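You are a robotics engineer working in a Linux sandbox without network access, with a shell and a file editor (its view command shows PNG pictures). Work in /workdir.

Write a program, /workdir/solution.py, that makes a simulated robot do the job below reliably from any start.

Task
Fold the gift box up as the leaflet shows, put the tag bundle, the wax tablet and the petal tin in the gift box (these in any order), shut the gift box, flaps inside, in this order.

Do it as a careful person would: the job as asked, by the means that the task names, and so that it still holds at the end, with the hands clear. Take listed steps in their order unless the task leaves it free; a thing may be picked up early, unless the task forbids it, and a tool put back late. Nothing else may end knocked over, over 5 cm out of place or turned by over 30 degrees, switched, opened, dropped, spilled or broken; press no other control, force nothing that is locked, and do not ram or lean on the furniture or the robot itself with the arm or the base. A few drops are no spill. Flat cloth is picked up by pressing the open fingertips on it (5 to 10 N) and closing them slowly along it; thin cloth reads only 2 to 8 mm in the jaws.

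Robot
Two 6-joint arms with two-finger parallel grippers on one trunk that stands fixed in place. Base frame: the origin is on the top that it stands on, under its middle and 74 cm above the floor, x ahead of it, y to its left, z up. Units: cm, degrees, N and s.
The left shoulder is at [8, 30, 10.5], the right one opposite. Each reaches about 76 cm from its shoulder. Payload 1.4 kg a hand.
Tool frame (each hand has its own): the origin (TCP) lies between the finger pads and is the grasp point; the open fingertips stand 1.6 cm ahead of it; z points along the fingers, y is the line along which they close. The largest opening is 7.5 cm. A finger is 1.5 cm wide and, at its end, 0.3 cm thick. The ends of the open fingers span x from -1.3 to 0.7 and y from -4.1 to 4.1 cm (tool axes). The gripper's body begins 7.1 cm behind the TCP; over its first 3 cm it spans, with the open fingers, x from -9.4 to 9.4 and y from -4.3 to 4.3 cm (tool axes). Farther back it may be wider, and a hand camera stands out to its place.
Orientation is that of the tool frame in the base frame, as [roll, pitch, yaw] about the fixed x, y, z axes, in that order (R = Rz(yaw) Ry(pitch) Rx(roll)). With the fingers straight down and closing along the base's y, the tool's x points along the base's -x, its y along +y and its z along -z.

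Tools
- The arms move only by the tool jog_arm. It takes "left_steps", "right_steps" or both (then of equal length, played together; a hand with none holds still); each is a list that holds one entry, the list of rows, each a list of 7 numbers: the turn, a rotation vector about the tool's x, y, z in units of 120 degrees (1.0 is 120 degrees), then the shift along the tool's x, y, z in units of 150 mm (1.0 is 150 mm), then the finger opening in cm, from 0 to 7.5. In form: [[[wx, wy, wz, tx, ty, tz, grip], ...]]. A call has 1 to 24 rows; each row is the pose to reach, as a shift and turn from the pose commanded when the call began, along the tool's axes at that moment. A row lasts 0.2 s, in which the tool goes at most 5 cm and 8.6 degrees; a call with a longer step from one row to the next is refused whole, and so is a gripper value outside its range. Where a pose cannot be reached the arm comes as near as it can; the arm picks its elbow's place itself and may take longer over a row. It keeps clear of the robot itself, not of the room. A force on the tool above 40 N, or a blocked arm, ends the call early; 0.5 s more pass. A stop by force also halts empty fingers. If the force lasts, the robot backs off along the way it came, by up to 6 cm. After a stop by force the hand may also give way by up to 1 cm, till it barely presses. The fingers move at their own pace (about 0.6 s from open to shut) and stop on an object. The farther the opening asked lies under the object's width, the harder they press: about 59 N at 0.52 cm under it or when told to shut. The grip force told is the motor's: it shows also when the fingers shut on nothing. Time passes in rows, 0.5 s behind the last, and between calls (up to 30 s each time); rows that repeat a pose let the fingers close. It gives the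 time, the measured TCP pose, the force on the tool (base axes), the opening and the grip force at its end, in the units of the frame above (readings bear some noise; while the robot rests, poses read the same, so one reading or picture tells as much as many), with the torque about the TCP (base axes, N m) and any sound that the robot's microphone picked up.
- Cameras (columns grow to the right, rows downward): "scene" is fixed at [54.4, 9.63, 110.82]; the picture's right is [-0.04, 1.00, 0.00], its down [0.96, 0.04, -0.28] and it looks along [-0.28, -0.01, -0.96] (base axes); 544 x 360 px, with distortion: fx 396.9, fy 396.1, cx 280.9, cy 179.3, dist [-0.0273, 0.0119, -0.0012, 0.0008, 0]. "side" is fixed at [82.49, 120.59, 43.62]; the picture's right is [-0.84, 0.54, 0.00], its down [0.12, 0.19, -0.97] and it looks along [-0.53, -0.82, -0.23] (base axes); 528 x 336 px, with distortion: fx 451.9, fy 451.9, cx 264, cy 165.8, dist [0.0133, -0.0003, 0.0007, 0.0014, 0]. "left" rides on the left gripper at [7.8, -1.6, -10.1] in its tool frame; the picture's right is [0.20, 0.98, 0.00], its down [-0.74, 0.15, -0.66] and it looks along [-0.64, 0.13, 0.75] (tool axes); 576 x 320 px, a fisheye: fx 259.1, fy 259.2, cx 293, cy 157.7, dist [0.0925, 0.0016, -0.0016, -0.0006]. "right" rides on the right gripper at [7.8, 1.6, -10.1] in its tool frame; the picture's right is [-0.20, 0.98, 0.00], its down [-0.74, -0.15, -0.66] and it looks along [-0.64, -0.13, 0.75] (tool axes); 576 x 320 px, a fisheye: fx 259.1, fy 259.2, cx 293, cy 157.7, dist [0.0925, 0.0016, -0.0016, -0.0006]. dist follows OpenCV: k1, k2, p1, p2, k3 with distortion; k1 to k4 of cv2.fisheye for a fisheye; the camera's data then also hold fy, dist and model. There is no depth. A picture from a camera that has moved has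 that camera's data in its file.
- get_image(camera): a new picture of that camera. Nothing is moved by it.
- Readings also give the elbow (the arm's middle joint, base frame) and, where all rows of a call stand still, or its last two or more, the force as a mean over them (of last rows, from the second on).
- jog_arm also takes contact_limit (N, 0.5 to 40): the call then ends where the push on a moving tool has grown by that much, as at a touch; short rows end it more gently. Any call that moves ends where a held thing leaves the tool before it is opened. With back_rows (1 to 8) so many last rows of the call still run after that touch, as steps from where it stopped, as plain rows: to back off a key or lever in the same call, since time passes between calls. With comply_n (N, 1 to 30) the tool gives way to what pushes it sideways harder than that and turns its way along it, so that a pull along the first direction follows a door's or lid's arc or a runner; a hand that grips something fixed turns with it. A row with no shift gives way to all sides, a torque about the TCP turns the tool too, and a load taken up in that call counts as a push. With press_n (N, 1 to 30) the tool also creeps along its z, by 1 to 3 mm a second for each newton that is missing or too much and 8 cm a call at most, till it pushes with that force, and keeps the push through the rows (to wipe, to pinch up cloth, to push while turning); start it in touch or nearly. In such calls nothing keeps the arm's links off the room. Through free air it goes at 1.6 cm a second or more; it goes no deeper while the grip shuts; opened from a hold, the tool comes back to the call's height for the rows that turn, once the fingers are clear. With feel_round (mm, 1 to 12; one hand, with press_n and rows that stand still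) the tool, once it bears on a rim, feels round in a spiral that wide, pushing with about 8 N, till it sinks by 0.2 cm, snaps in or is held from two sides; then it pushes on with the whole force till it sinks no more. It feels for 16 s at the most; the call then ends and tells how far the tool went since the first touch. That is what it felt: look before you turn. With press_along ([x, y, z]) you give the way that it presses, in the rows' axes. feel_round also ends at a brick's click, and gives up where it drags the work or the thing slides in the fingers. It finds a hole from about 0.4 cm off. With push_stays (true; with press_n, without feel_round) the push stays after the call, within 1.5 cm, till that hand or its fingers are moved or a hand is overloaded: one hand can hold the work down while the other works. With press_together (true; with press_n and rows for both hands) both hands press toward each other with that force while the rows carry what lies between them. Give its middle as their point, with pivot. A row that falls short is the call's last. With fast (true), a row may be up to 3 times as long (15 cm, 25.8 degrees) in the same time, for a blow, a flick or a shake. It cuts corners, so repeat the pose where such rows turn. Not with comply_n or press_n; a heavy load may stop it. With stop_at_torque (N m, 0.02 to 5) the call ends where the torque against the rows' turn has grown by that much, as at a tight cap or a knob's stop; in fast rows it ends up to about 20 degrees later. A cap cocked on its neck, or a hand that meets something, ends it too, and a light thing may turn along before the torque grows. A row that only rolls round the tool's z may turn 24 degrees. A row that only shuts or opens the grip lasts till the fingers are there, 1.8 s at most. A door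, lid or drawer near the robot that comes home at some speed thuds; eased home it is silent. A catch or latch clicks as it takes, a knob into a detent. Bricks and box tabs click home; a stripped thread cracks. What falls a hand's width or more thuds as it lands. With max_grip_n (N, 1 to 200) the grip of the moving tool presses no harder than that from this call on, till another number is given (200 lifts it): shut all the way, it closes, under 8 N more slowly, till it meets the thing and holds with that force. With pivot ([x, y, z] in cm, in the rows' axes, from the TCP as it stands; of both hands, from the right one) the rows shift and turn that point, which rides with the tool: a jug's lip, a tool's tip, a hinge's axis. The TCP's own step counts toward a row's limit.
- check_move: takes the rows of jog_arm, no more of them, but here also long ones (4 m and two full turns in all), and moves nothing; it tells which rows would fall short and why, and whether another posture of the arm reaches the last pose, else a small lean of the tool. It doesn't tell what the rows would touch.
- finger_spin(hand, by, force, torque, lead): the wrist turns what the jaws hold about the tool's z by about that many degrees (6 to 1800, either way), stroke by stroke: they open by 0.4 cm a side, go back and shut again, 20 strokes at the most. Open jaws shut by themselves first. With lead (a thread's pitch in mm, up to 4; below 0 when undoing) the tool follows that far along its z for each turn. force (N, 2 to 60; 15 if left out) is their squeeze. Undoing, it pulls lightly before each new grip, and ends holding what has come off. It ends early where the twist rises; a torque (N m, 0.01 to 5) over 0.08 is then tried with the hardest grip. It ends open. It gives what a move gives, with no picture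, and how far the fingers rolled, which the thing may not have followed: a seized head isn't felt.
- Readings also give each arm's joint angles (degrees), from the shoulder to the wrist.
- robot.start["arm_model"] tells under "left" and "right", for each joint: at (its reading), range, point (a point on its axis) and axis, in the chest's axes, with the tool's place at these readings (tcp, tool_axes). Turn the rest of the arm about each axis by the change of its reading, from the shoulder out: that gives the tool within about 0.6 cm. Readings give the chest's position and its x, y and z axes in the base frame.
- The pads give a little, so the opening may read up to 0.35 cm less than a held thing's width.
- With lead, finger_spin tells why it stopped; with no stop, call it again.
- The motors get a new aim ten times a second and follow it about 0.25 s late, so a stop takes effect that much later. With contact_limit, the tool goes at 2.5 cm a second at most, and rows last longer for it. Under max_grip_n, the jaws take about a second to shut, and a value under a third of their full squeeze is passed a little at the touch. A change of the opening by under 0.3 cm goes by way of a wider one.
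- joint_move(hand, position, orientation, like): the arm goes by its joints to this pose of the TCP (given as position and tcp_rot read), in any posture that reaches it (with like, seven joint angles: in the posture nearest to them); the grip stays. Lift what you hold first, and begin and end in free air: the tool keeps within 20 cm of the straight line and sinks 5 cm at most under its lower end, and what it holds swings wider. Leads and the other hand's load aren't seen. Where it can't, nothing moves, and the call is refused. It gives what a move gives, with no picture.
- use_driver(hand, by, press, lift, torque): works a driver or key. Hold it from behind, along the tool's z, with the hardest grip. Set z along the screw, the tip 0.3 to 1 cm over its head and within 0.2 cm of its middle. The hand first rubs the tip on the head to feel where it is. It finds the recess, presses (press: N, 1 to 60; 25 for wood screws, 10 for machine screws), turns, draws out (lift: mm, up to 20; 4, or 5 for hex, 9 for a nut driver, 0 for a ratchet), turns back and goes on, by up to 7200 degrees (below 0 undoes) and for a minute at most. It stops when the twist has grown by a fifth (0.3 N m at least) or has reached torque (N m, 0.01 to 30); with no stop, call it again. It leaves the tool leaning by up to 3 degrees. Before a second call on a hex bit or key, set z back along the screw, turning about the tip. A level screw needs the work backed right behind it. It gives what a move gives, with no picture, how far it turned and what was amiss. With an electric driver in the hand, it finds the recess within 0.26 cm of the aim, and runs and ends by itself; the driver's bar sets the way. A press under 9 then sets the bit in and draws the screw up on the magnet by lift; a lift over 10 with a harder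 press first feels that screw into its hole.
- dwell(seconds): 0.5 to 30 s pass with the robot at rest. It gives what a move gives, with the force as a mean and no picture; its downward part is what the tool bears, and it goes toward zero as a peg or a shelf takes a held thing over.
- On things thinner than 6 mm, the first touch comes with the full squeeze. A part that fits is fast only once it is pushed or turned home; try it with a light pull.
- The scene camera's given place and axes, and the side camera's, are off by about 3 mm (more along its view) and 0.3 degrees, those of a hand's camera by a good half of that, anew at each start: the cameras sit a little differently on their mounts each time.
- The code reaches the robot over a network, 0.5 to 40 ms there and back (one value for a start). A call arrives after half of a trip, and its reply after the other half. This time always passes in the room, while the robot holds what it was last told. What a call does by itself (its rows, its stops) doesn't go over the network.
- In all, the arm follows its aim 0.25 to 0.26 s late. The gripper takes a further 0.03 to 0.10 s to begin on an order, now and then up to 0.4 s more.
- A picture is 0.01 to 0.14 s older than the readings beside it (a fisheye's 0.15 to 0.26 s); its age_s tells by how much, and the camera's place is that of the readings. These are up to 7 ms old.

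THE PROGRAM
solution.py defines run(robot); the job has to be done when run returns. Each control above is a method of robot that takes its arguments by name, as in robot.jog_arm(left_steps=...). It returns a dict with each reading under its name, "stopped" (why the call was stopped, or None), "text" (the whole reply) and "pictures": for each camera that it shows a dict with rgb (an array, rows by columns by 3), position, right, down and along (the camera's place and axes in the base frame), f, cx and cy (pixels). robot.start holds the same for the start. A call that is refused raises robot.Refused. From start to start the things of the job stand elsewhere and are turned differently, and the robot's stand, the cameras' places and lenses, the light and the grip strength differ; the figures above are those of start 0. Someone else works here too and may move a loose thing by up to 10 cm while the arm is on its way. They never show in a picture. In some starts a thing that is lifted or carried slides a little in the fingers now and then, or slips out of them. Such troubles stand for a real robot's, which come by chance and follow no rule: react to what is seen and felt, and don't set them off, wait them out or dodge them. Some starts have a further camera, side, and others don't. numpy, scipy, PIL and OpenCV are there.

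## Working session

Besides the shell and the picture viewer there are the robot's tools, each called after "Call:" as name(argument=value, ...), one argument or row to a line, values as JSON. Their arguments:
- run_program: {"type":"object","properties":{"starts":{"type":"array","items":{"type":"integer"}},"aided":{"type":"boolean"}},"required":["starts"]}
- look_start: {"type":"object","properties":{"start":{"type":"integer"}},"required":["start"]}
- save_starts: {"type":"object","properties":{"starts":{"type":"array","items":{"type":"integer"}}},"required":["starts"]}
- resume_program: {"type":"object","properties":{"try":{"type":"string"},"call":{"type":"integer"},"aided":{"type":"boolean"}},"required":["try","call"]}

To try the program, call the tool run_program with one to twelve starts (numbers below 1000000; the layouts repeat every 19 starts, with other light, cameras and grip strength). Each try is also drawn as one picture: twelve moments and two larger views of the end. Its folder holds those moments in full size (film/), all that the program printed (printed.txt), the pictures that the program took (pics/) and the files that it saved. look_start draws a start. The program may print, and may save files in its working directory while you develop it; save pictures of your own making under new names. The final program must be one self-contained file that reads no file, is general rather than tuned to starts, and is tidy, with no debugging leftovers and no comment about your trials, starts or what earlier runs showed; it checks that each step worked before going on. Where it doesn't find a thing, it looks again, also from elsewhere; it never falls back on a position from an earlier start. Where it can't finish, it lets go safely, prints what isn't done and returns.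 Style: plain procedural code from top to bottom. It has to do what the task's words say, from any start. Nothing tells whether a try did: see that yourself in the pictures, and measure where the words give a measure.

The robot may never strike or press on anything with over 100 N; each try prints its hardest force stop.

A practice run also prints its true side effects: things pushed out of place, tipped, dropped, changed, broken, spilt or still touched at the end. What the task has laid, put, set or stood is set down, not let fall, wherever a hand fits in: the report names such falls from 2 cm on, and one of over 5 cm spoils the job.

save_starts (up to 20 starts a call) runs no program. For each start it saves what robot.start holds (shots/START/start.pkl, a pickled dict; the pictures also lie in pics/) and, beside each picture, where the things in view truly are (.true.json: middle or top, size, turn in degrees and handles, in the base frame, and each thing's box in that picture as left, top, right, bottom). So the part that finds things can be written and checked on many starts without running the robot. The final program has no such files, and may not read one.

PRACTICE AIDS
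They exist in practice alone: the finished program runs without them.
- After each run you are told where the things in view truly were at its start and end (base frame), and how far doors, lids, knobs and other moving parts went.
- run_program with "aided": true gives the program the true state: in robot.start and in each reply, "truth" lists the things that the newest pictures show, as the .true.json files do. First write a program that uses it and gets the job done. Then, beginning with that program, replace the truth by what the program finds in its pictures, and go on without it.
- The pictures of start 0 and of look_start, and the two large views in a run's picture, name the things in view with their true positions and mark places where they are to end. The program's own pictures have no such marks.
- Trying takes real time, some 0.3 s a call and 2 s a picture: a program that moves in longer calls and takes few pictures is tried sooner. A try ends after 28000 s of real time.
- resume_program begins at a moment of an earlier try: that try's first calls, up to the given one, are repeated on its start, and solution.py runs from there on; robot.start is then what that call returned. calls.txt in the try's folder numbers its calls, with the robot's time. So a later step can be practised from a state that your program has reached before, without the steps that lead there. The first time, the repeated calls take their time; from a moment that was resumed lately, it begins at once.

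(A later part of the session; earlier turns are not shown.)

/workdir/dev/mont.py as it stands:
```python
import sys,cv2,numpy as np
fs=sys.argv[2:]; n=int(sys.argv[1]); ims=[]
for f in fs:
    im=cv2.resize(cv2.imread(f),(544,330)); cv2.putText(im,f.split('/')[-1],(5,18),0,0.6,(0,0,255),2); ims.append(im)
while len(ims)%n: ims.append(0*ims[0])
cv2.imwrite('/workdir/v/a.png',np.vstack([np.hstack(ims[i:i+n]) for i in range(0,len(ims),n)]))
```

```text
1330 s  make room for the tin: carried out
1361 s  put the petal tin in: carried out
1383 s  put the petal tin in: carried out
1464 s  shut the lid: carried out
Done: the gift box is folded, packed and shut.

start 129: the program ran to its end; ended at 1584 s after 547 calls; force stops 0; side effects: none; picture: runs/081_start129/film.png
truly, at the start (base frame, cm): gift box middle [21.9, 13.4, 0.2], turned 89.0 degrees; tag bundle middle [21.4, -16.5, 0.8], turned 172.0 degrees; gift box inside top [21.7, 13.4, 0.3], turned 89.0 degrees; wax tablet middle [12.3, -13.4, 0.8], turned 111.0 degrees; petal tin middle [10.9, 45.0, 0.9], turned -37.0 degrees; gift box right front ear middle [30.8, 24.5, 0.2], turned to -0.0 degrees (shut 90.0, open 0.0); gift box inner wall middle [35.2, 13.1, 0.2], turned to -0.0 degrees (shut 90.0, open 0.0); gift box wall top middle [32.8, 13.1, 0.2], turned to -0.0 degrees (shut 90.0, open 0.0); gift box right side middle [22.1, 24.7, 0.2], turned to 0.0 degrees (shut 90.0, open 0.0); gift box front wall middle [30.3, 13.2, 0.2], turned to -0.0 degrees (shut 90.0, open 0.0); gift box right back ear middle [13.8, 24.9, 0.2], turned to 0.0 degrees (shut 90.0, open 0.0); gift box left front ear middle [30.2, 1.9, 0.2], turned to -0.0 degrees (shut 90.0, open 0.0); gift box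 back wall middle [13.4, 13.6, 0.2], turned to -0.0 degrees (shut 90.0, open 0.0); gift box left side middle [21.6, 2.1, 0.2], turned to 0.0 degrees (shut 90.0, open 0.0); gift box right lid wing middle [5.5, 24.0, 0.2], turned to 0.0 degrees (shut 90.0, open 0.0); gift box lid middle [5.5, 13.8, 0.2], turned to -0.0 degrees (shut 90.0, open 0.0)
truly, at the end (base frame, cm): gift box middle [21.2, -4.2, 0.2], turned -28.0 degrees; tag bundle middle [26.1, -6.5, 1.1], turned 149.0 degrees; gift box inside top [21.3, -4.0, 0.3], turned -28.0 degrees; wax tablet middle [16.6, -1.0, 1.1], turned 151.0 degrees; petal tin middle [21.0, -3.0, 1.2], turned -120.0 degrees; gift box right front ear middle [24.1, -12.4, 2.3], turned to 89.5 degrees (shut 90.0, open 0.0); gift box right side middle [29.3, -8.5, 2.3], turned to 89.7 degrees (shut 90.0, open 0.0); gift box right lid wing middle [29.1, -7.9, 2.9], turned to 87.5 degrees (shut 90.0, open 0.0); gift box wall top middle [18.4, -9.4, 4.5], turned to 89.6 degrees (shut 90.0, open 0.0); gift box right back ear middle [30.0, -2.1, 2.3], turned to 89.3 degrees (shut 90.0, open 0.0); gift box front wall middle [18.2, -9.7, 2.3], turned to 89.3 degrees (shut 90.0, open 0.0); gift box inner wall middle [18.6, -9.1, 2.3], turned to 89.5 degrees (shut 90.0, open 0.0); gift box lid middle [21.6, -3.5, 4.5], turned to 92.7 degrees (shut 90.0, open 0.0); gift box back wall middle [24.2, 1.5, 2.3], turned to 87.0 degrees (shut 90.0, open 0.0); gift box left back ear middle [18.1, 4.3, 2.3], turned to 89.3 degrees (shut 90.0, open 0.0); gift box left front ear middle [12.7, -6.3, 2.3], turned to 89.5 degrees (shut 90.0, open 0.0)
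truly, parts that move: gift box right front ear turns from 90 (shut) to 0 (open) degrees: -0 at the start, -14 to 139.7 on the way, 89.5 at the end; gift box inner wall turns from 90 (shut) to 0 (open) degrees: -0 at the start, -2.5 to 111.1 on the way, 89.5 at the end; gift box wall top turns from 90 (shut) to 0 (open) degrees: -0 at the start, -0 to 96.8 on the way, 89.6 at the end; gift box right side turns from 90 (shut) to 0 (open) degrees: 0 at the start, 0 to 141.1 on the way, 89.7 at the end; gift box front wall turns from 90 (shut) to 0 (open) degrees: -0 at the start, -0.2 to 95.7 on the way, 89.3 at the end; gift box right back ear turns from 90 (shut) to 0 (open) degrees: 0 at the start, -14 to 140 on the way, 89.3 at the end; gift box left front ear turns from 90 (shut) to 0 (open) degrees: -0 at the start, -8.8 to 139.9 on the way, 89.5 at the end; gift box back wall turns from 90 (shut) to 0 (open) degrees: -0 at the start, -3.5 to 90.8 on the way, 87 at the end
 141 s  move the box within reach: carried out
 211 s  raise a side: carried out
 265 s  move the box within reach: carried out
 334 s  raise a side: carried out
 394 s  turn an ear in: carried out
 471 s  turn an ear in: carried out
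 536 s  turn an ear in: carried out
 612 s  turn an ear in: carried out
 671 s  raise the front wall: carried out
 740 s  crease the front wall's top: carried out
 803 s  lock the inner wall: carried out
 847 s  press the tabs home: carried out
 914 s  raise the back wall: carried out
 955 s  press the tabs home: carried out
1006 s  move the box within reach: carried out
1053 s  move the box within reach: carried out
1134 s  turn a wing in: carried out
1206 s  turn a wing in: carried out
1260 s  move the tag bundle aside: carried out
1291 s  move the box within reach: carried out
1343 s  turn the flap in: carried out
1362 s  press the tabs home: carried out
1392 s  put the tag bundle in: carried out
1416 s  put the wax tablet in: carried out
1434 s  make room for the tin: carried out
1466 s  get the petal tin into the open: carried out
1505 s  put the petal tin in: carried out
1584 s  shut the lid: carried out
Done: the gift box is folded, packed and shut.

start 130: the program ran to its end; ended at 1662 s after 587 calls; force stops 0; side effects: none; picture: runs/081_start130/film.png
truly, at the start (base frame, cm): gift box middle [20.4, -13.6, 0.2], turned 107.0 degrees; tag bundle middle [17.2, -37.6, 0.8], turned 130.0 degrees; gift box inside top [20.3, -13.6, 0.3], turned 107.0 degrees; wax tablet middle [21.1, -48.4, 0.8], turned -99.0 degrees; petal tin middle [14.6, 11.0, 0.9], turned -158.0 degrees; gift box left front ear middle [32.0, -21.8, 0.2], turned to -0.0 degrees (shut 90.0, open 0.0); gift box left side middle [23.8, -24.4, 0.2], turned to 0.0 degrees (shut 90.0, open 0.0); gift box inner wall middle [33.2, -9.6, 0.2], turned to -0.0 degrees (shut 90.0, open 0.0); gift box wall top middle [30.9, -10.3, 0.2], turned to -0.0 degrees (shut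 90.0, open 0.0); gift box front wall middle [28.5, -11.1, 0.2], turned to -0.0 degrees (shut 90.0, open 0.0); gift box left back ear middle [15.8, -26.8, 0.2], turned to 0.0 degrees (shut 90.0, open 0.0); gift box back wall middle [12.4, -16.1, 0.2], turned to -0.0 degrees (shut 90.0, open 0.0); gift box left lid wing middle [7.6, -28.3, 0.2], turned to 0.0 degrees (shut 90.0, open 0.0); gift box right front ear middle [25.3, -0.2, 0.2], turned to -0.0 degrees (shut 90.0, open 0.0); gift box right side middle [17.1, -2.8, 0.2], turned to 0.0 degrees (shut 90.0, open 0.0); gift box lid middle [4.8, -18.4, 0.2], turned to -0.0 degrees (shut 90.0, open 0.0)
truly, at the end (base frame, cm): gift box middle [23.5, -10.9, 0.2], turned -1.0 degrees; tag bundle middle [28.5, -10.8, 1.1], turned 180.0 degrees; gift box inside top [23.5, -10.8, 0.3], turned -1.0 degrees; wax tablet middle [17.6, -10.0, 1.1], turned -2.0 degrees; petal tin middle [22.0, -9.7, 1.2], turned -27.0 degrees; gift box right front ear middle [29.9, -17.0, 2.3], turned to 89.5 degrees (shut 90.0, open 0.0); gift box wall top middle [23.4, -16.9, 4.5], turned to 86.6 degrees (shut 90.0, open 0.0); gift box right lid wing middle [32.3, -10.6, 3.0], turned to 87.5 degrees (shut 90.0, open 0.0); gift box right side middle [32.7, -11.0, 2.3], turned to 89.7 degrees (shut 90.0, open 0.0); gift box front wall middle [23.4, -17.2, 2.3], turned to 89.3 degrees (shut 90.0, open 0.0); gift box lid flap middle [23.4, -16.1, 3.0], turned to 87.4 degrees (shut 90.0, open 0.0); gift box inner wall middle [23.4, -16.5, 2.4], turned to 92.4 degrees (shut 90.0, open 0.0); gift box lid middle [23.5, -10.2, 4.6], turned to 91.8 degrees (shut 90.0, open 0.0); gift box right back ear middle [30.3, -5.1, 2.3], turned to 89.3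 degrees (shut 90.0, open 0.0); gift box left front ear middle [17.0, -16.8, 2.3], turned to 89.5 degrees (shut 90.0, open 0.0); gift box back wall middle [23.6, -4.6, 2.3], turned to 86.9 degrees (shut 90.0, open 0.0)
truly, parts that move: gift box left front ear turns from 90 (shut) to 0 (open) degrees: -0 at the start, -10.6 to 139.9 on the way, 89.5 at the end; gift box left side turns from 90 (shut) to 0 (open) degrees: 0 at the start, 0 to 139.4 on the way, 89.7 at the end; gift box inner wall turns from 90 (shut) to 0 (open) degrees: -0 at the start, -0.7 to 109.6 on the way, 92.4 at the end; gift box wall top turns from 90 (shut) to 0 (open) degrees: -0 at the start, -0 to 98.8 on the way, 86.6 at the end; gift box front wall turns from 90 (shut) to 0 (open) degrees: -0 at the start, -0.2 to 92.6 on the way, 89.3 at the end; gift box left back ear turns from 90 (shut) to 0 (open) degrees: 0 at the start, -10.6 to 140.1 on the way, 89.3 at the end; gift box back wall turns from 90 (shut) to 0 (open) degrees: -0 at the start, -3 to 90.7 on the way, 86.9 at the end; gift box left lid wing turns from 90 (shut) to 0 (open) degrees: 0 at the start, 0 to 142.2 on the way, 87.5 at the end
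 138 s  move the petal tin aside: carried out
 171 s  move the box within reach: carried out
 218 s  move the box within reach: carried out
 287 s  raise a side: carried out
 357 s  raise a side: carried out
 418 s  turn an ear in: carried out
 499 s  turn an ear in: carried out
 561 s  turn an ear in: carried out
 643 s  turn an ear in: carried out
 702 s  raise the front wall: carried out
 774 s  crease the front wall's top: carried out
 849 s  lock the inner wall: carried out
 893 s  press the tabs home: carried out
 962 s  raise the back wall: carried out
1003 s  press the tabs home: carried out
1044 s  move the box within reach: carried out
1126 s  turn a wing in: carried out
1198 s  turn a wing in: carried out
1236 s  move the box within reach: carried out
1293 s  turn the flap in: carried out
1313 s  press the tabs home: carried out
1352 s  put the wax tablet in: carried out
1381 s  put the tag bundle in: carried out
1401 s  make room for the tin: carried out
1423 s  move the box within reach: cut short
1473 s  get the petal tin into the open: carried out
1511 s  move the box within reach: carried out
1580 s  put the petal tin in: carried out
1662 s  shut the lid: carried out
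Done: the gift box is folded, packed and shut.

start 131: the program ran to its end; ended at 1572 s after 560 calls; force stops 0; side effects: none; picture: runs/081_start131/film.png
truly, at the start (base frame, cm): gift box middle [13.5, -12.8, 0.2], turned 101.0 degrees; tag bundle middle [19.1, -42.6, 0.8], turned 123.0 degrees; gift box inside top [13.4, -12.8, 0.3], turned 101.0 degrees; wax tablet middle [14.7, -55.7, 0.8], turned -156.0 degrees; petal tin middle [16.6, 12.3, 0.9], turned -17.0 degrees; gift box left front ear middle [24.2, -22.2, 0.2], turned to -0.0 degrees (shut 90.0, open 0.0); gift box inner wall middle [26.6, -10.2, 0.2], turned to 0.0 degrees (shut 90.0, open 0.0); gift box wall top middle [24.2, -10.7, 0.2], turned to -0.0 degrees (shut 90.0, open 0.0); gift box left side middle [15.7, -23.9, 0.2], turned to 0.0 degrees (shut 90.0, open 0.0); gift box front wall middle [21.8, -11.1, 0.2], turned to -0.0 degrees (shut 90.0, open 0.0); gift box left back ear middle [7.5, -25.5, 0.2], turned to 0.0 degrees (shut 90.0, open 0.0); gift box right front ear middle [19.8, 0.0, 0.2], turned to -0.0 degrees (shut 90.0, open 0.0); gift box back wall middle [5.3, -14.4, 0.2], turned to -0.0 degrees (shut 90.0, open 0.0); gift box right side middle [11.3, -1.7, 0.2], turned to 0.0 degrees (shut 90.0, open 0.0); gift box left lid wing middle [-0.8, -26.1, 0.2], turned to 0.0 degrees (shut 90.0, open 0.0)
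truly, at the end (base frame, cm): gift box middle [21.7, -12.9, 0.2], turned -12.0 degrees; tag bundle middle [26.9, -13.7, 1.1], turned 169.0 degrees; gift box inside top [21.8, -12.7, 0.3], turned -12.0 degrees; wax tablet middle [16.1, -11.9, 1.1], turned -9.0 degrees; petal tin middle [21.6, -12.3, 1.2], turned 46.0 degrees; gift box right front ear middle [26.8, -20.0, 2.3], turned to 89.5 degrees (shut 90.0, open 0.0); gift box right lid wing middle [30.4, -14.2, 3.0], turned to 87.4 degrees (shut 90.0, open 0.0); gift box right side middle [30.7, -14.7, 2.3], turned to 89.7 degrees (shut 90.0, open 0.0); gift box wall top middle [20.5, -18.7, 4.5], turned to 86.4 degrees (shut 90.0, open 0.0); gift box lid flap middle [20.7, -17.9, 3.0], turned to 87.5 degrees (shut 90.0, open 0.0); gift box front wall middle [20.5, -19.0, 2.3], turned to 89.3 degrees (shut 90.0, open 0.0); gift box inner wall middle [20.6, -18.3, 2.4], turned to 92.6 degrees (shut 90.0, open 0.0); gift box right back ear middle [29.5, -8.4, 2.3], turned to 89.3 degrees (shut 90.0, open 0.0); gift box lid middle [21.9, -12.2, 4.6], turned to 91.7 degrees (shut 90.0, open 0.0); gift box back wall middle [23.0, -6.6, 2.3], turned to 86.9 degrees (shut 90.0, open 0.0); gift box left front ear middle [14.2, -17.4, 2.3], turned to 89.5 degrees (shut 90.0, open 0.0)
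truly, parts that move: gift box left front ear turns from 90 (shut) to 0 (open) degrees: -0 at the start, -16.7 to 139.6 on the way, 89.5 at the end; gift box inner wall turns from 90 (shut) to 0 (open) degrees: 0 at the start, -1.4 to 110.3 on the way, 92.6 at the end; gift box wall top turns from 90 (shut) to 0 (open) degrees: -0 at the start, -0 to 98.7 on the way, 86.4 at the end; gift box left side turns from 90 (shut) to 0 (open) degrees: 0 at the start, 0 to 141.9 on the way, 89.7 at the end; gift box front wall turns from 90 (shut) to 0 (open) degrees: -0 at the start, -0.3 to 92 on the way, 89.3 at the end; gift box left back ear turns from 90 (shut) to 0 (open) degrees: 0 at the start, -16.7 to 140.2 on the way, 89.3 at the end; gift box right front ear turns from 90 (shut) to 0 (open) degrees: -0 at the start, -19.4 to 139.7 on the way, 89.5 at the end; gift box back wall turns from 90 (shut) to 0 (open) degrees: -0 at the start, -2.8 to 90.7 on the way, 86.9 at the end
 145 s  move the petal tin aside: carried out
 191 s  move the box within reach: carried out
 238 s  move the box within reach: carried out
 308 s  raise a side: carried out
 379 s  raise a side: carried out
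 438 s  turn an ear in: carried out
 520 s  turn an ear in: carried out
 586 s  turn an ear in: carried out
 672 s  turn an ear in: cut short
 731 s  raise the front wall: carried out
 804 s  crease the front wall's top: carried out
 882 s  lock the inner wall: carried out
 928 s  press the tabs home: carried out
 997 s  raise the back wall: carried out
1039 s  press the tabs home: carried out
1080 s  move the box within reach: carried out
1159 s  turn a wing in: carried out
1236 s  turn a wing in: carried out
1262 s  move the box within reach: carried out
1320 s  turn the flap in: carried out
1340 s  press the tabs home: carried out
1376 s  put the tag bundle in: carried out
1407 s  put the wax tablet in: carried out
1426 s  make room for the tin: carried out
1446 s  move the box within reach: carried out
1493 s  put the petal tin in: carried out
1572 s  shut the lid: carried out
Done: the gift box is folded, packed and shut.

start 132: the program ran to its end; ended at 1442 s after 507 calls; force stops 0; side effects: none; picture: runs/081_start132/film.png
truly, at the start (base frame, cm): gift box middle [19.2, -14.6, 0.2], turned 83.0 degrees; tag bundle middle [13.8, -47.8, 0.8], turned 23.0 degrees; gift box inside top [19.1, -14.5, 0.3], turned 83.0 degrees; wax tablet middle [26.4, -34.3, 0.8], turned -168.0 degrees; petal tin middle [23.9, 14.9, 0.9], turned 148.0 degrees; gift box left front ear middle [26.4, -26.8, 0.2], turned to -0.0 degrees (shut 90.0, open 0.0); gift box inner wall middle [32.5, -16.2, 0.2], turned to -0.0 degrees (shut 90.0, open 0.0); gift box wall top middle [30.1, -15.9, 0.2], turned to -0.0 degrees (shut 90.0, open 0.0); gift box front wall middle [27.6, -15.6, 0.2], turned to -0.0 degrees (shut 90.0, open 0.0); gift box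 left side middle [17.9, -25.8, 0.2], turned to 0.0 degrees (shut 90.0, open 0.0); gift box right front ear middle [29.2, -4.4, 0.2], turned to -0.0 degrees (shut 90.0, open 0.0); gift box left back ear middle [9.6, -24.7, 0.2], turned to 0.0 degrees (shut 90.0, open 0.0); gift box right side middle [20.6, -3.3, 0.2], turned to 0.0 degrees (shut 90.0, open 0.0); gift box back wall middle [10.9, -13.5, 0.2], turned to -0.0 degrees (shut 90.0, open 0.0); gift box right back ear middle [12.3, -2.3, 0.2], turned to 0.0 degrees (shut 90.0, open 0.0); gift box left lid wing middle [1.5, -22.8, 0.2], turned to 0.0 degrees (shut 90.0, open 0.0)
truly, at the end (base frame, cm): gift box middle [22.2, -13.7, 0.2], turned -13.0 degrees; tag bundle middle [27.9, -14.2, 1.1], turned 167.0 degrees; gift box inside top [22.3, -13.5, 0.3], turned -13.0 degrees; wax tablet middle [16.5, -12.5, 1.1], turned 168.0 degrees; petal tin middle [22.3, -13.1, 1.2], turned 113.0 degrees; gift box right front ear middle [27.2, -20.9, 2.3], turned to 89.5 degrees (shut 90.0, open 0.0); gift box right lid wing middle [30.9, -15.2, 3.0], turned to 87.5 degrees (shut 90.0, open 0.0); gift box right side middle [31.2, -15.7, 2.3], turned to 89.7 degrees (shut 90.0, open 0.0); gift box wall top middle [20.9, -19.5, 4.5], turned to 89.1 degrees (shut 90.0, open 0.0); gift box lid flap middle [21.1, -18.7, 2.9], turned to 87.2 degrees (shut 90.0, open 0.0); gift box front wall middle [20.9, -19.8, 2.3], turned to 89.3 degrees (shut 90.0, open 0.0); gift box inner wall middle [21.0, -19.1, 2.4], turned to 90.0 degrees (shut 90.0, open 0.0); gift box lid middle [22.4, -13.0, 4.6], turned to 92.0 degrees (shut 90.0, open 0.0); gift box right back ear middle [30.1, -9.4, 2.3], turned to 89.3 degrees (shut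 90.0, open 0.0); gift box back wall middle [23.6, -7.5, 2.3], turned to 86.9 degrees (shut 90.0, open 0.0); gift box left front ear middle [14.7, -18.1, 2.3], turned to 89.5 degrees (shut 90.0, open 0.0)
truly, parts that move: gift box left front ear turns from 90 (shut) to 0 (open) degrees: -0 at the start, -11.5 to 140 on the way, 89.5 at the end; gift box inner wall turns from 90 (shut) to 0 (open) degrees: -0 at the start, -2.5 to 102.2 on the way, 90 at the end; gift box wall top turns from 90 (shut) to 0 (open) degrees: -0 at the start, -0 to 98.4 on the way, 89.1 at the end; gift box front wall turns from 90 (shut) to 0 (open) degrees: -0 at the start, -0.2 to 94.4 on the way, 89.3 at the end; gift box left side turns from 90 (shut) to 0 (open) degrees: 0 at the start, 0 to 139.9 on the way, 89.7 at the end; gift box right front ear turns from 90 (shut) to 0 (open) degrees: -0 at the start, -13.4 to 139.8 on the way, 89.5 at the end; gift box left back ear turns from 90 (shut) to 0 (open) degrees: 0 at the start, -11.5 to 140.5 on the way, 89.3 at the end; gift box right side turns from 90 (shut) to 0 (open) degrees: 0 at the start, 0 to 140.8 on the way, 89.7 at the end
 135 s  move the petal tin aside: carried out
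 168 s  move the box within reach: carried out
 238 s  raise a side: carried out
 308 s  raise a side: carried out
 368 s  turn an ear in: carried out
 446 s  turn an ear in: carried out
 510 s  turn an ear in: carried out
 590 s  turn an ear in: carried out
 648 s  raise the front wall: carried out
 718 s  crease the front wall's top: carried out
 783 s  lock the inner wall: carried out
 828 s  press the tabs home: carried out
 897 s  raise the back wall: carried out
 939 s  press the tabs home: carried out
 984 s  move the box within reach: carried out
1063 s  turn a wing in: carried out
1141 s  turn a wing in: carried out
1164 s  move the box within reach: carried out
1216 s  turn the flap in: carried out
1236 s  press the tabs home: carried out
1273 s  put the wax tablet in: carried out
1305 s  put the tag bundle in: carried out
1324 s  make room for the tin: carried out
1362 s  put the petal tin in: carried out
1442 s  shut the lid: carried out
Done: the gift box is folded, packed and shut.

start 133: the program ran to its end; ended at 1627 s after 588 calls; force stops 0; side effects: none; picture: runs/081_start133/film.png
truly, at the start (base frame, cm): gift box middle [18.3, 0.5, 0.2], turned 89.0 degrees; tag bundle middle [12.6, -19.4, 0.8], turned -97.0 degrees; gift box inside top [18.2, 0.5, 0.3], turned 89.0 degrees; wax tablet middle [27.2, -32.1, 0.8], turned 33.0 degrees; petal tin middle [31.2, 24.4, 0.9], turned -63.0 degrees; gift box right front ear middle [27.2, 11.7, 0.2], turned to -0.0 degrees (shut 90.0, open 0.0); gift box left front ear middle [26.8, -10.9, 0.2], turned to -0.0 degrees (shut 90.0, open 0.0); gift box right side middle [18.5, 11.8, 0.2], turned to 0.0 degrees (shut 90.0, open 0.0); gift box left side middle [18.1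, -10.8, 0.2], turned to 0.0 degrees (shut 90.0, open 0.0); gift box inner wall middle [31.7, 0.3, 0.2], turned to 0.0 degrees (shut 90.0, open 0.0); gift box wall top middle [29.2, 0.3, 0.2], turned to -0.0 degrees (shut 90.0, open 0.0); gift box front wall middle [26.8, 0.4, 0.2], turned to -0.0 degrees (shut 90.0, open 0.0); gift box right back ear middle [10.2, 12.0, 0.2], turned to 0.0 degrees (shut 90.0, open 0.0); gift box left back ear middle [9.8, -10.6, 0.2], turned to 0.0 degrees (shut 90.0, open 0.0); gift box back wall middle [9.9, 0.7, 0.2], turned to -0.0 degrees (shut 90.0, open 0.0); gift box right lid wing middle [1.9, 11.1, 0.2], turned to 0.0 degrees (shut 90.0, open 0.0)
truly, at the end (base frame, cm): gift box middle [22.5, -13.7, 0.2], turned -13.0 degrees; tag bundle middle [28.0, -14.3, 1.1], turned -13.0 degrees; gift box inside top [22.5, -13.5, 0.3], turned -13.0 degrees; wax tablet middle [17.0, -11.9, 1.1], turned 166.0 degrees; petal tin middle [22.4, -13.0, 1.2], turned -100.0 degrees; gift box right front ear middle [27.4, -20.9, 2.3], turned to 89.5 degrees (shut 90.0, open 0.0); gift box right lid wing middle [31.1, -15.2, 2.9], turned to 87.4 degrees (shut 90.0, open 0.0); gift box right side middle [31.4, -15.7, 2.3], turned to 89.6 degrees (shut 90.0, open 0.0); gift box wall top middle [21.1, -19.5, 4.5], turned to 88.2 degrees (shut 90.0, open 0.0); gift box lid flap middle [21.3, -18.6, 2.8], turned to 86.8 degrees (shut 90.0, open 0.0); gift box front wall middle [21.0, -19.8, 2.3], turned to 89.3 degrees (shut 90.0, open 0.0); gift box inner wall middle [21.2, -19.1, 2.4], turned to 90.8 degrees (shut 90.0, open 0.0); gift box right back ear middle [30.4, -9.4, 2.3], turned to 89.3 degrees (shut 90.0, open 0.0); gift box lid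 middle [22.6, -13.0, 4.5], turned to 92.5 degrees (shut 90.0, open 0.0); gift box back wall middle [23.9, -7.5, 2.3], turned to 87.0 degrees (shut 90.0, open 0.0); gift box left front ear middle [14.8, -18.0, 2.3], turned to 89.5 degrees (shut 90.0, open 0.0)
truly, parts that move: gift box right front ear turns from 90 (shut) to 0 (open) degrees: -0 at the start, -15.9 to 139.4 on the way, 89.5 at the end; gift box left front ear turns from 90 (shut) to 0 (open) degrees: -0 at the start, -14.1 to 140.4 on the way, 89.5 at the end; gift box right side turns from 90 (shut) to 0 (open) degrees: 0 at the start, 0 to 141.7 on the way, 89.6 at the end; gift box left side turns from 90 (shut) to 0 (open) degrees: 0 at the start, 0 to 141.1 on the way, 89.6 at the end; gift box inner wall turns from 90 (shut) to 0 (open) degrees: 0 at the start, -1.9 to 110.5 on the way, 90.8 at the end; gift box wall top turns from 90 (shut) to 0 (open) degrees: -0 at the start, -0 to 98.8 on the way, 88.2 at the end; gift box front wall turns from 90 (shut) to 0 (open) degrees: -0 at the start, -0.2 to 94 on the way, 89.3 at the end; gift box right back ear turns from 90 (shut) to 0 (open) degrees: 0 at the start, -15.9 to 139.5 on the way, 89.3 at the end
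 150 s  move the box within reach: carried out
 191 s  move the box within reach: carried out
 259 s  raise a side: carried out
 328 s  raise a side: carried out
 396 s  raise a side: carried out
 455 s  turn an ear in: carried out
 534 s  turn an ear in: carried out
 600 s  turn an ear in: carried out
 673 s  turn an ear in: carried out
 732 s  raise the front wall: carried out
 802 s  crease the front wall's top: carried out
 866 s  move the box within reach: carried out
 935 s  lock the inner wall: carried out
 978 s  press the tabs home: carried out
1046 s  raise the back wall: carried out
1084 s  press the tabs home: carried out
1162 s  turn a wing in: carried out
1202 s  move the box within reach: carried out
1291 s  turn a wing in: carried out
1347 s  turn the flap in: carried out
1367 s  press the tabs home: carried out
1405 s  put the wax tablet in: carried out
1432 s  get the tag bundle into the open: carried out
1458 s  put the tag bundle in: carried out
1476 s  make room for the tin: carried out
1497 s  move the box within reach: carried out
1532 s  put the petal tin in: carried out
1627 s  shut the lid: carried out
Done: the gift box is folded, packed and shut.
```

```bash
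cd /workdir && ls -la solution.py && ls runs/081_start124 runs/081_start129 && ls runs/081_start124/pics | tail -30 && cat runs/081_start124/printed.txt && cat runs/081_start129/printed.txt
```

```text
-rw-r--r-- 1 agent agent 108833 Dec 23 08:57 solution.py
runs/081_start124:
calls.txt
film
film.png
pics
printed.txt
solution.py

runs/081_start129:
calls.txt
film
film.png
pics
printed.txt
solution.py
542_left.json
542_left.png
544_scene.json
544_scene.png
546_right.json
546_right.png
547_scene.json
547_scene.png
553_right.json
553_right.png
555_scene.json
555_scene.png
558_left.json
558_left.png
559_right.json
559_right.png
560_scene.json
560_scene.png
580_right.json
580_right.png
581_left.json
581_left.png
582_scene.json
582_scene.png
586_left.json
586_left.png
587_right.json
587_right.png
590_scene.json
590_scene.png
 133 s  move the petal tin aside: carried out
 165 s  move the box within reach: carried out
 234 s  raise a side: carried out
 304 s  raise a side: carried out
 362 s  turn an ear in: carried out
 442 s  turn an ear in: carried out
 505 s  turn an ear in: carried out
 575 s  turn an ear in: carried out
 632 s  raise the front wall: carried out
 704 s  crease the front wall's top: carried out
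 766 s  lock the inner wall: carried out
 814 s  press the tabs home: carried out
 882 s  raise the back wall: carried out
 924 s  press the tabs home: carried out
 964 s  move the box within reach: carried out
1047 s  turn a wing in: carried out
1119 s  turn a wing in: carried out
1173 s  move the petal tin aside: carried out
1204 s  move the box within reach: carried out
1260 s  turn the flap in: carried out
1284 s  press the tabs home: carried out
1350 s  get the wax tablet into the open: carried out
1389 s  put the wax tablet in: carried out
1426 s  get the tag bundle into the open: carried out
1456 s  put the tag bundle in: carried out
1477 s  make room for the tin: carried out
1520 s  put the petal tin in: carried out
1541 s  move the box within reach: carried out
1626 s  shut the lid: carried out
Done: the gift box is folded, packed and shut.
 141 s  move the box within reach: carried out
 211 s  raise a side: carried out
 265 s  move the box within reach: carried out
 334 s  raise a side: carried out
 394 s  turn an ear in: carried out
 471 s  turn an ear in: carried out
 536 s  turn an ear in: carried out
 612 s  turn an ear in: carried out
 671 s  raise the front wall: carried out
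 740 s  crease the front wall's top: carried out
 803 s  lock the inner wall: carried out
 847 s  press the tabs home: carried out
 914 s  raise the back wall: carried out
 955 s  press the tabs home: carried out
1006 s  move the box within reach: carried out
1053 s  move the box within reach: carried out
1134 s  turn a wing in: carried out
1206 s  turn a wing in: carried out
1260 s  move the tag bundle aside: carried out
1291 s  move the box within reach: carried out
1343 s  turn the flap in: carried out
1362 s  press the tabs home: carried out
1392 s  put the tag bundle in: carried out
1416 s  put the wax tablet in: carried out
1434 s  make room for the tin: carried out
1466 s  get the petal tin into the open: carried out
1505 s  put the petal tin in: carried out
1584 s  shut the lid: carried out
Done: the gift box is folded, packed and shut.
```

View /workdir/runs/081_start129/film.png

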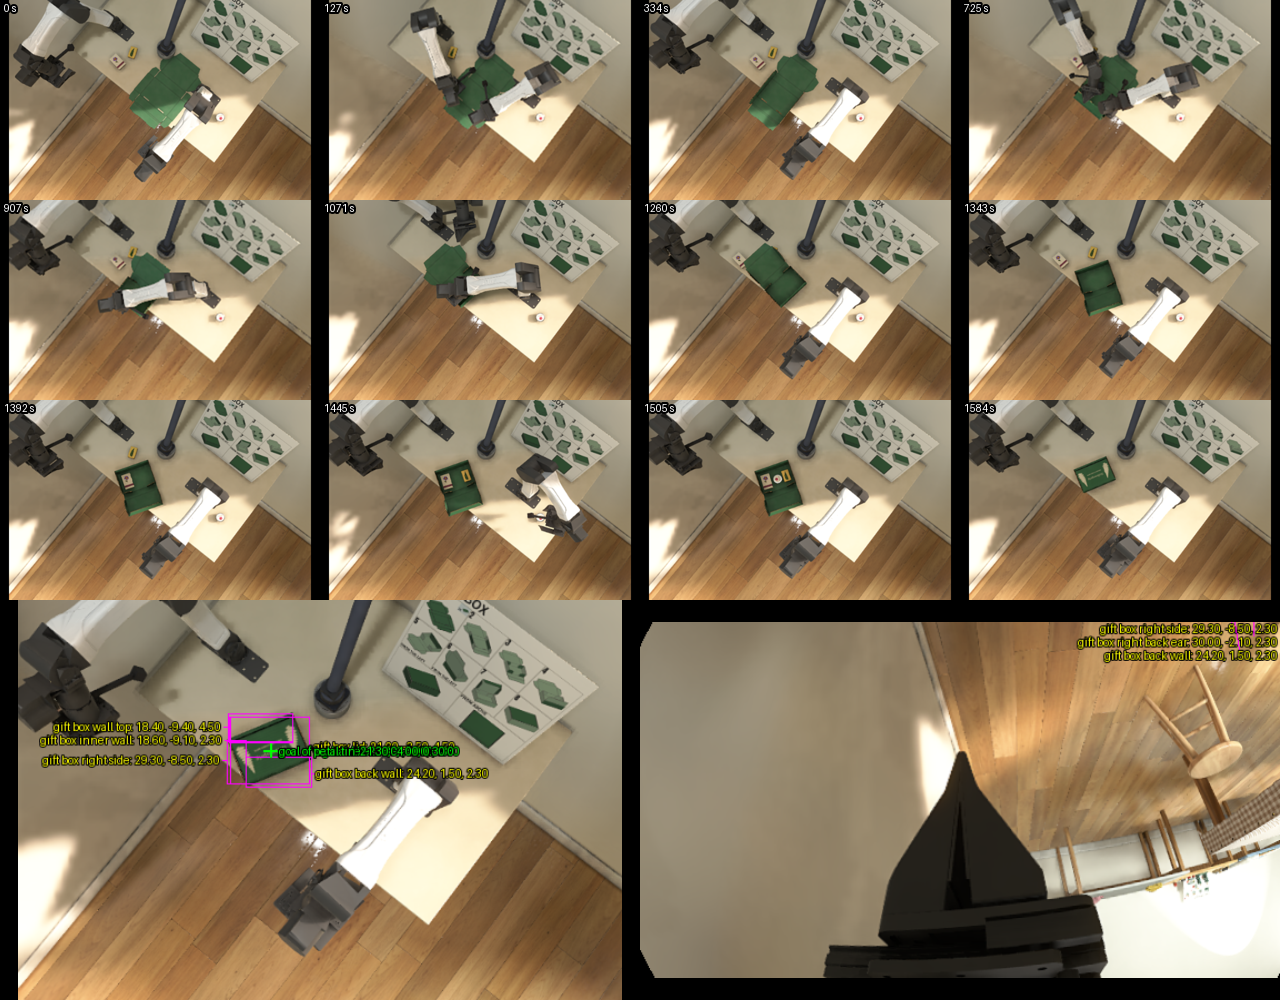

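View /workdir/runs/081_start124/film.png

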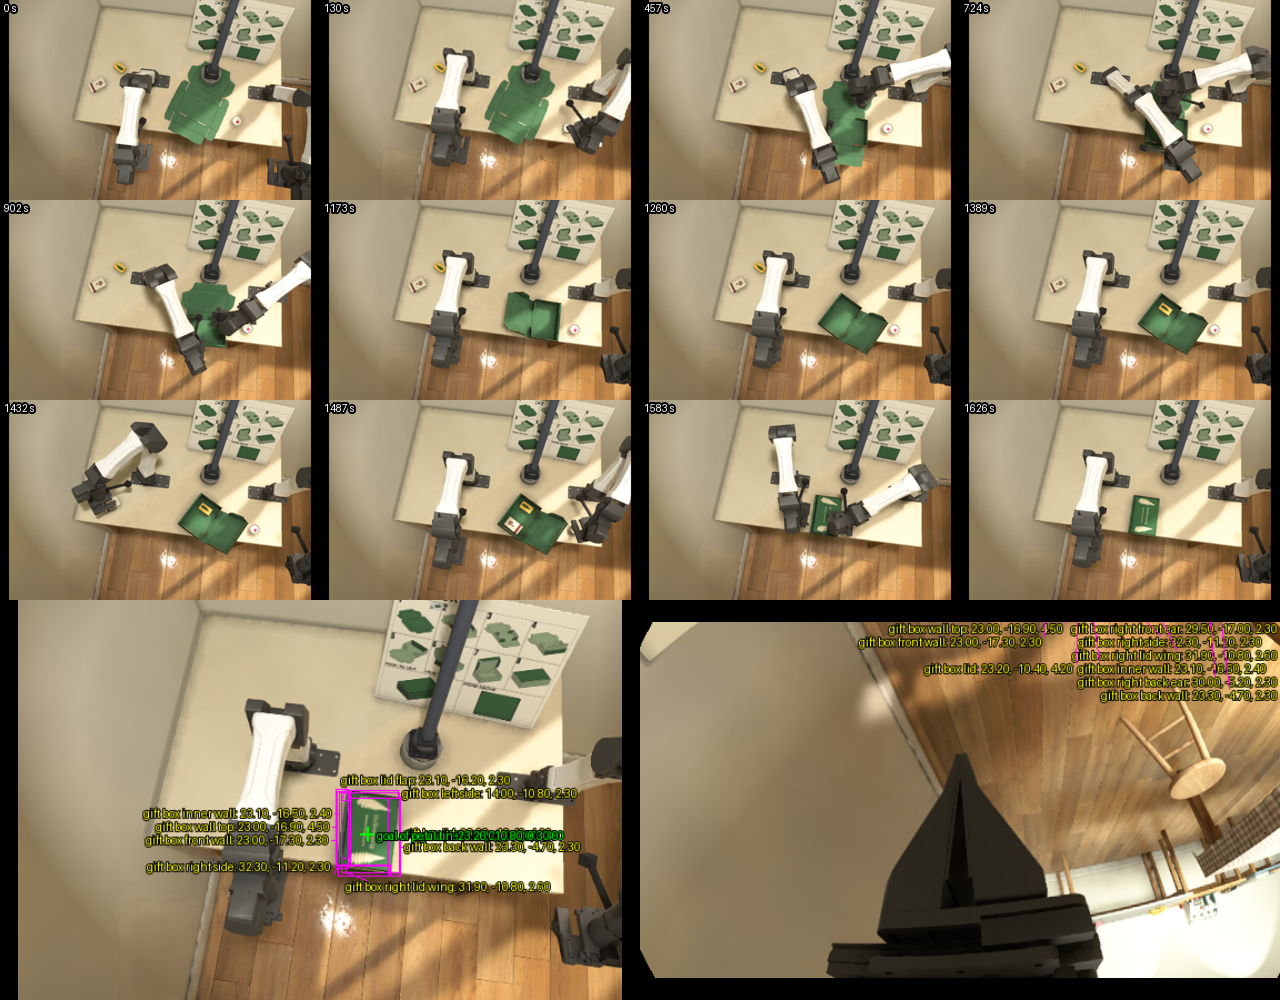

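```bash
cd /workdir && cmp solution.py runs/081_start124/solution.py && cmp solution.py runs/081_start129/solution.py && echo same
python3 dev/mont.py 3 $(ls runs/081_start124/pics/*.png | tail -12) && cp v/a.png v/c124.png
python3 dev/mont.py 3 $(ls runs/081_start129/pics/*.png | tail -6) && cp v/a.png v/c129.png; ls runs/081_start129/pics/*.png | tail -6
```

```text
same
runs/081_start129/pics/569_right.png
runs/081_start129/pics/570_left.png
runs/081_start129/pics/571_scene.png
runs/081_start129/pics/575_left.png
runs/081_start129/pics/576_right.png
runs/081_start129/pics/579_scene.png
```

View /workdir/v/c124.png

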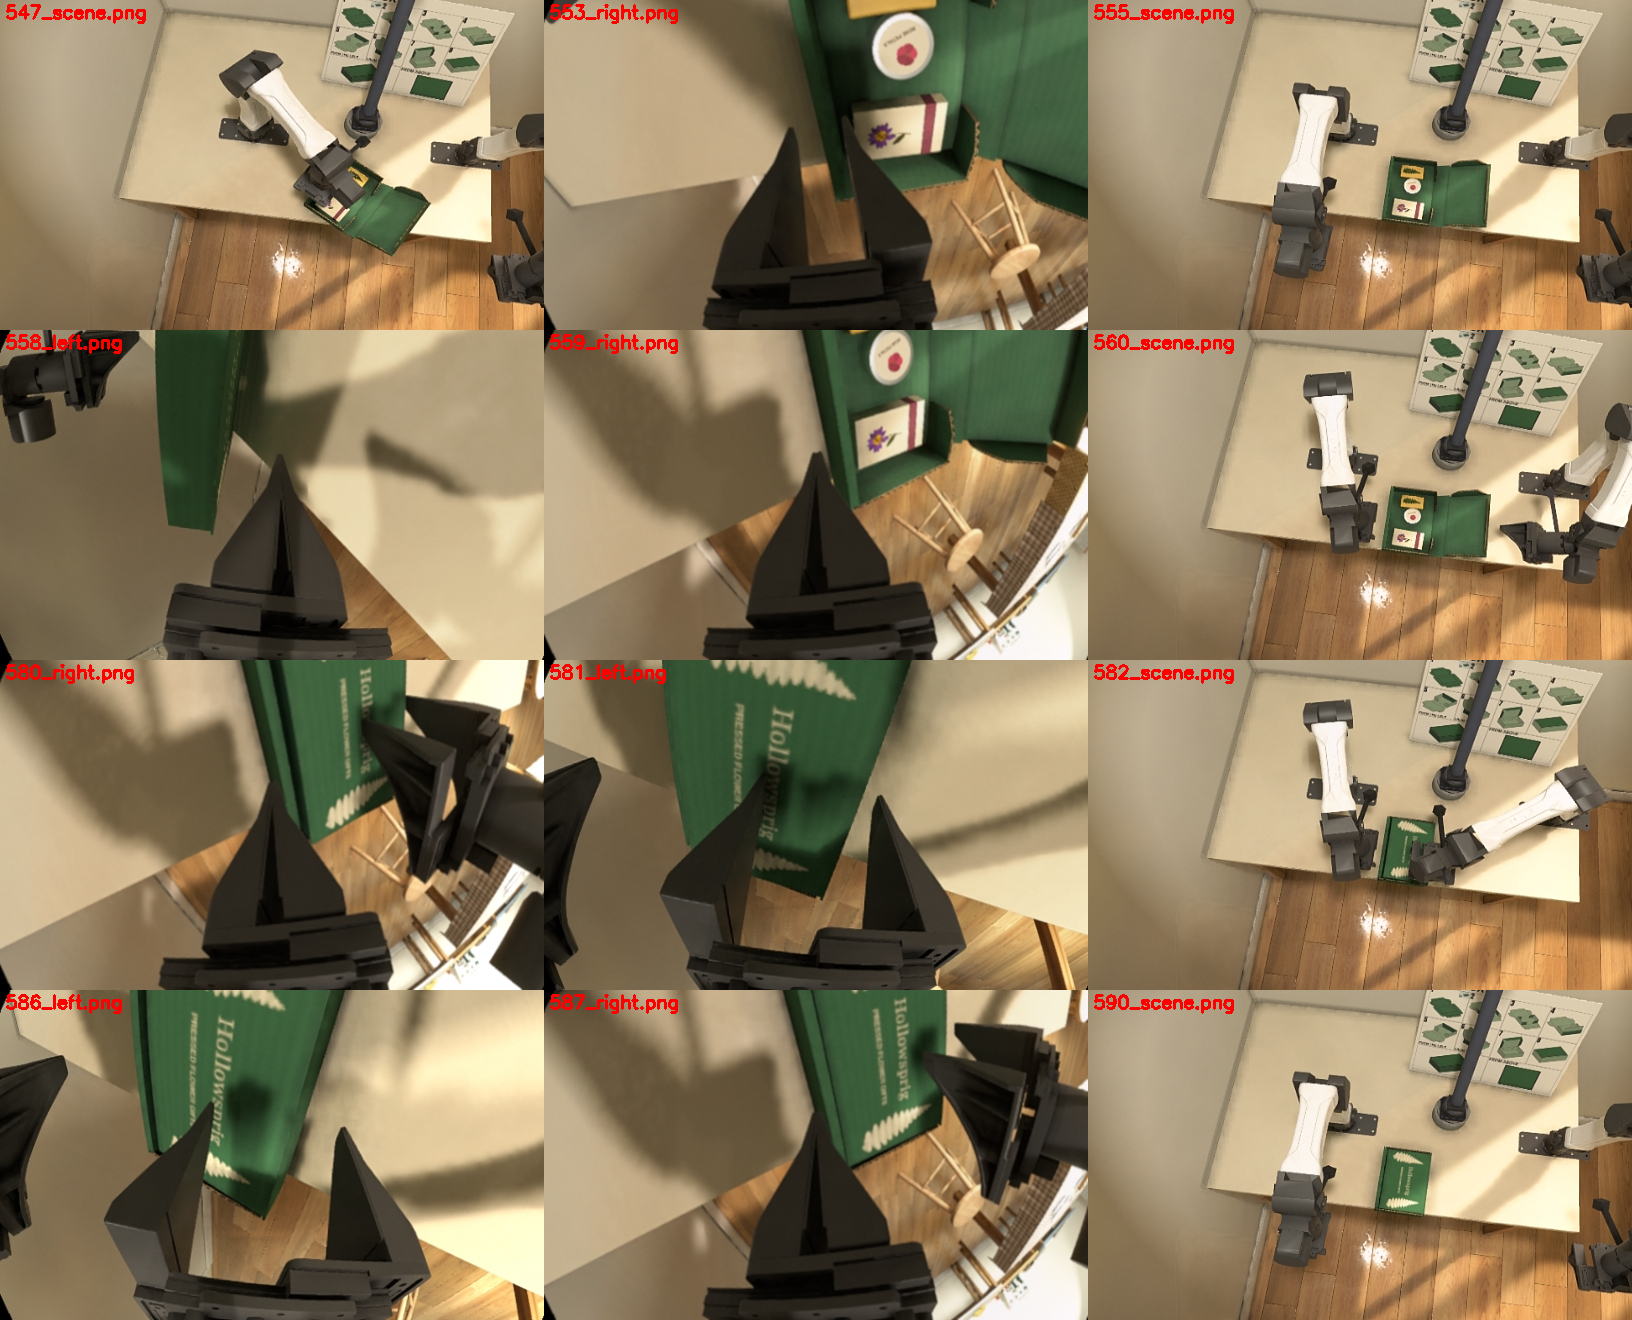

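View /workdir/v/c129.png

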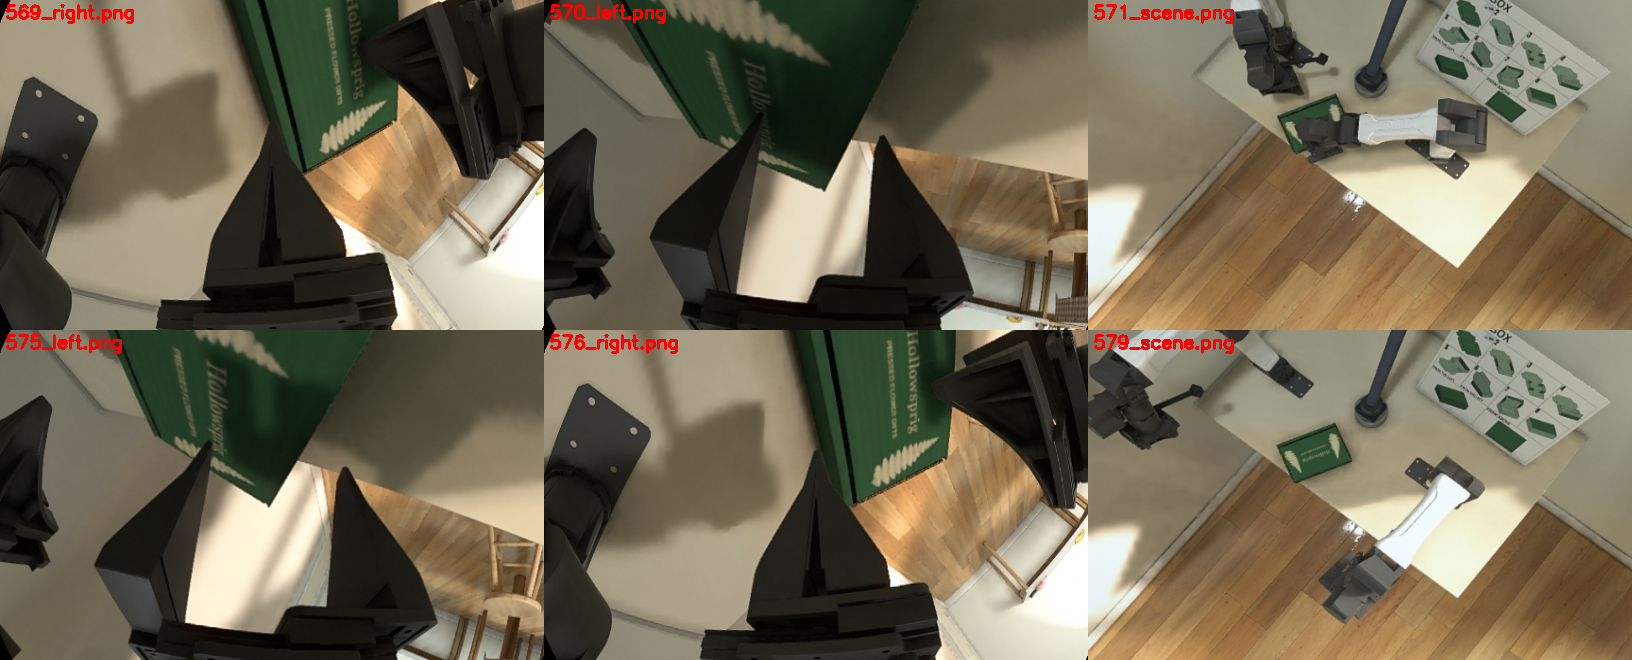

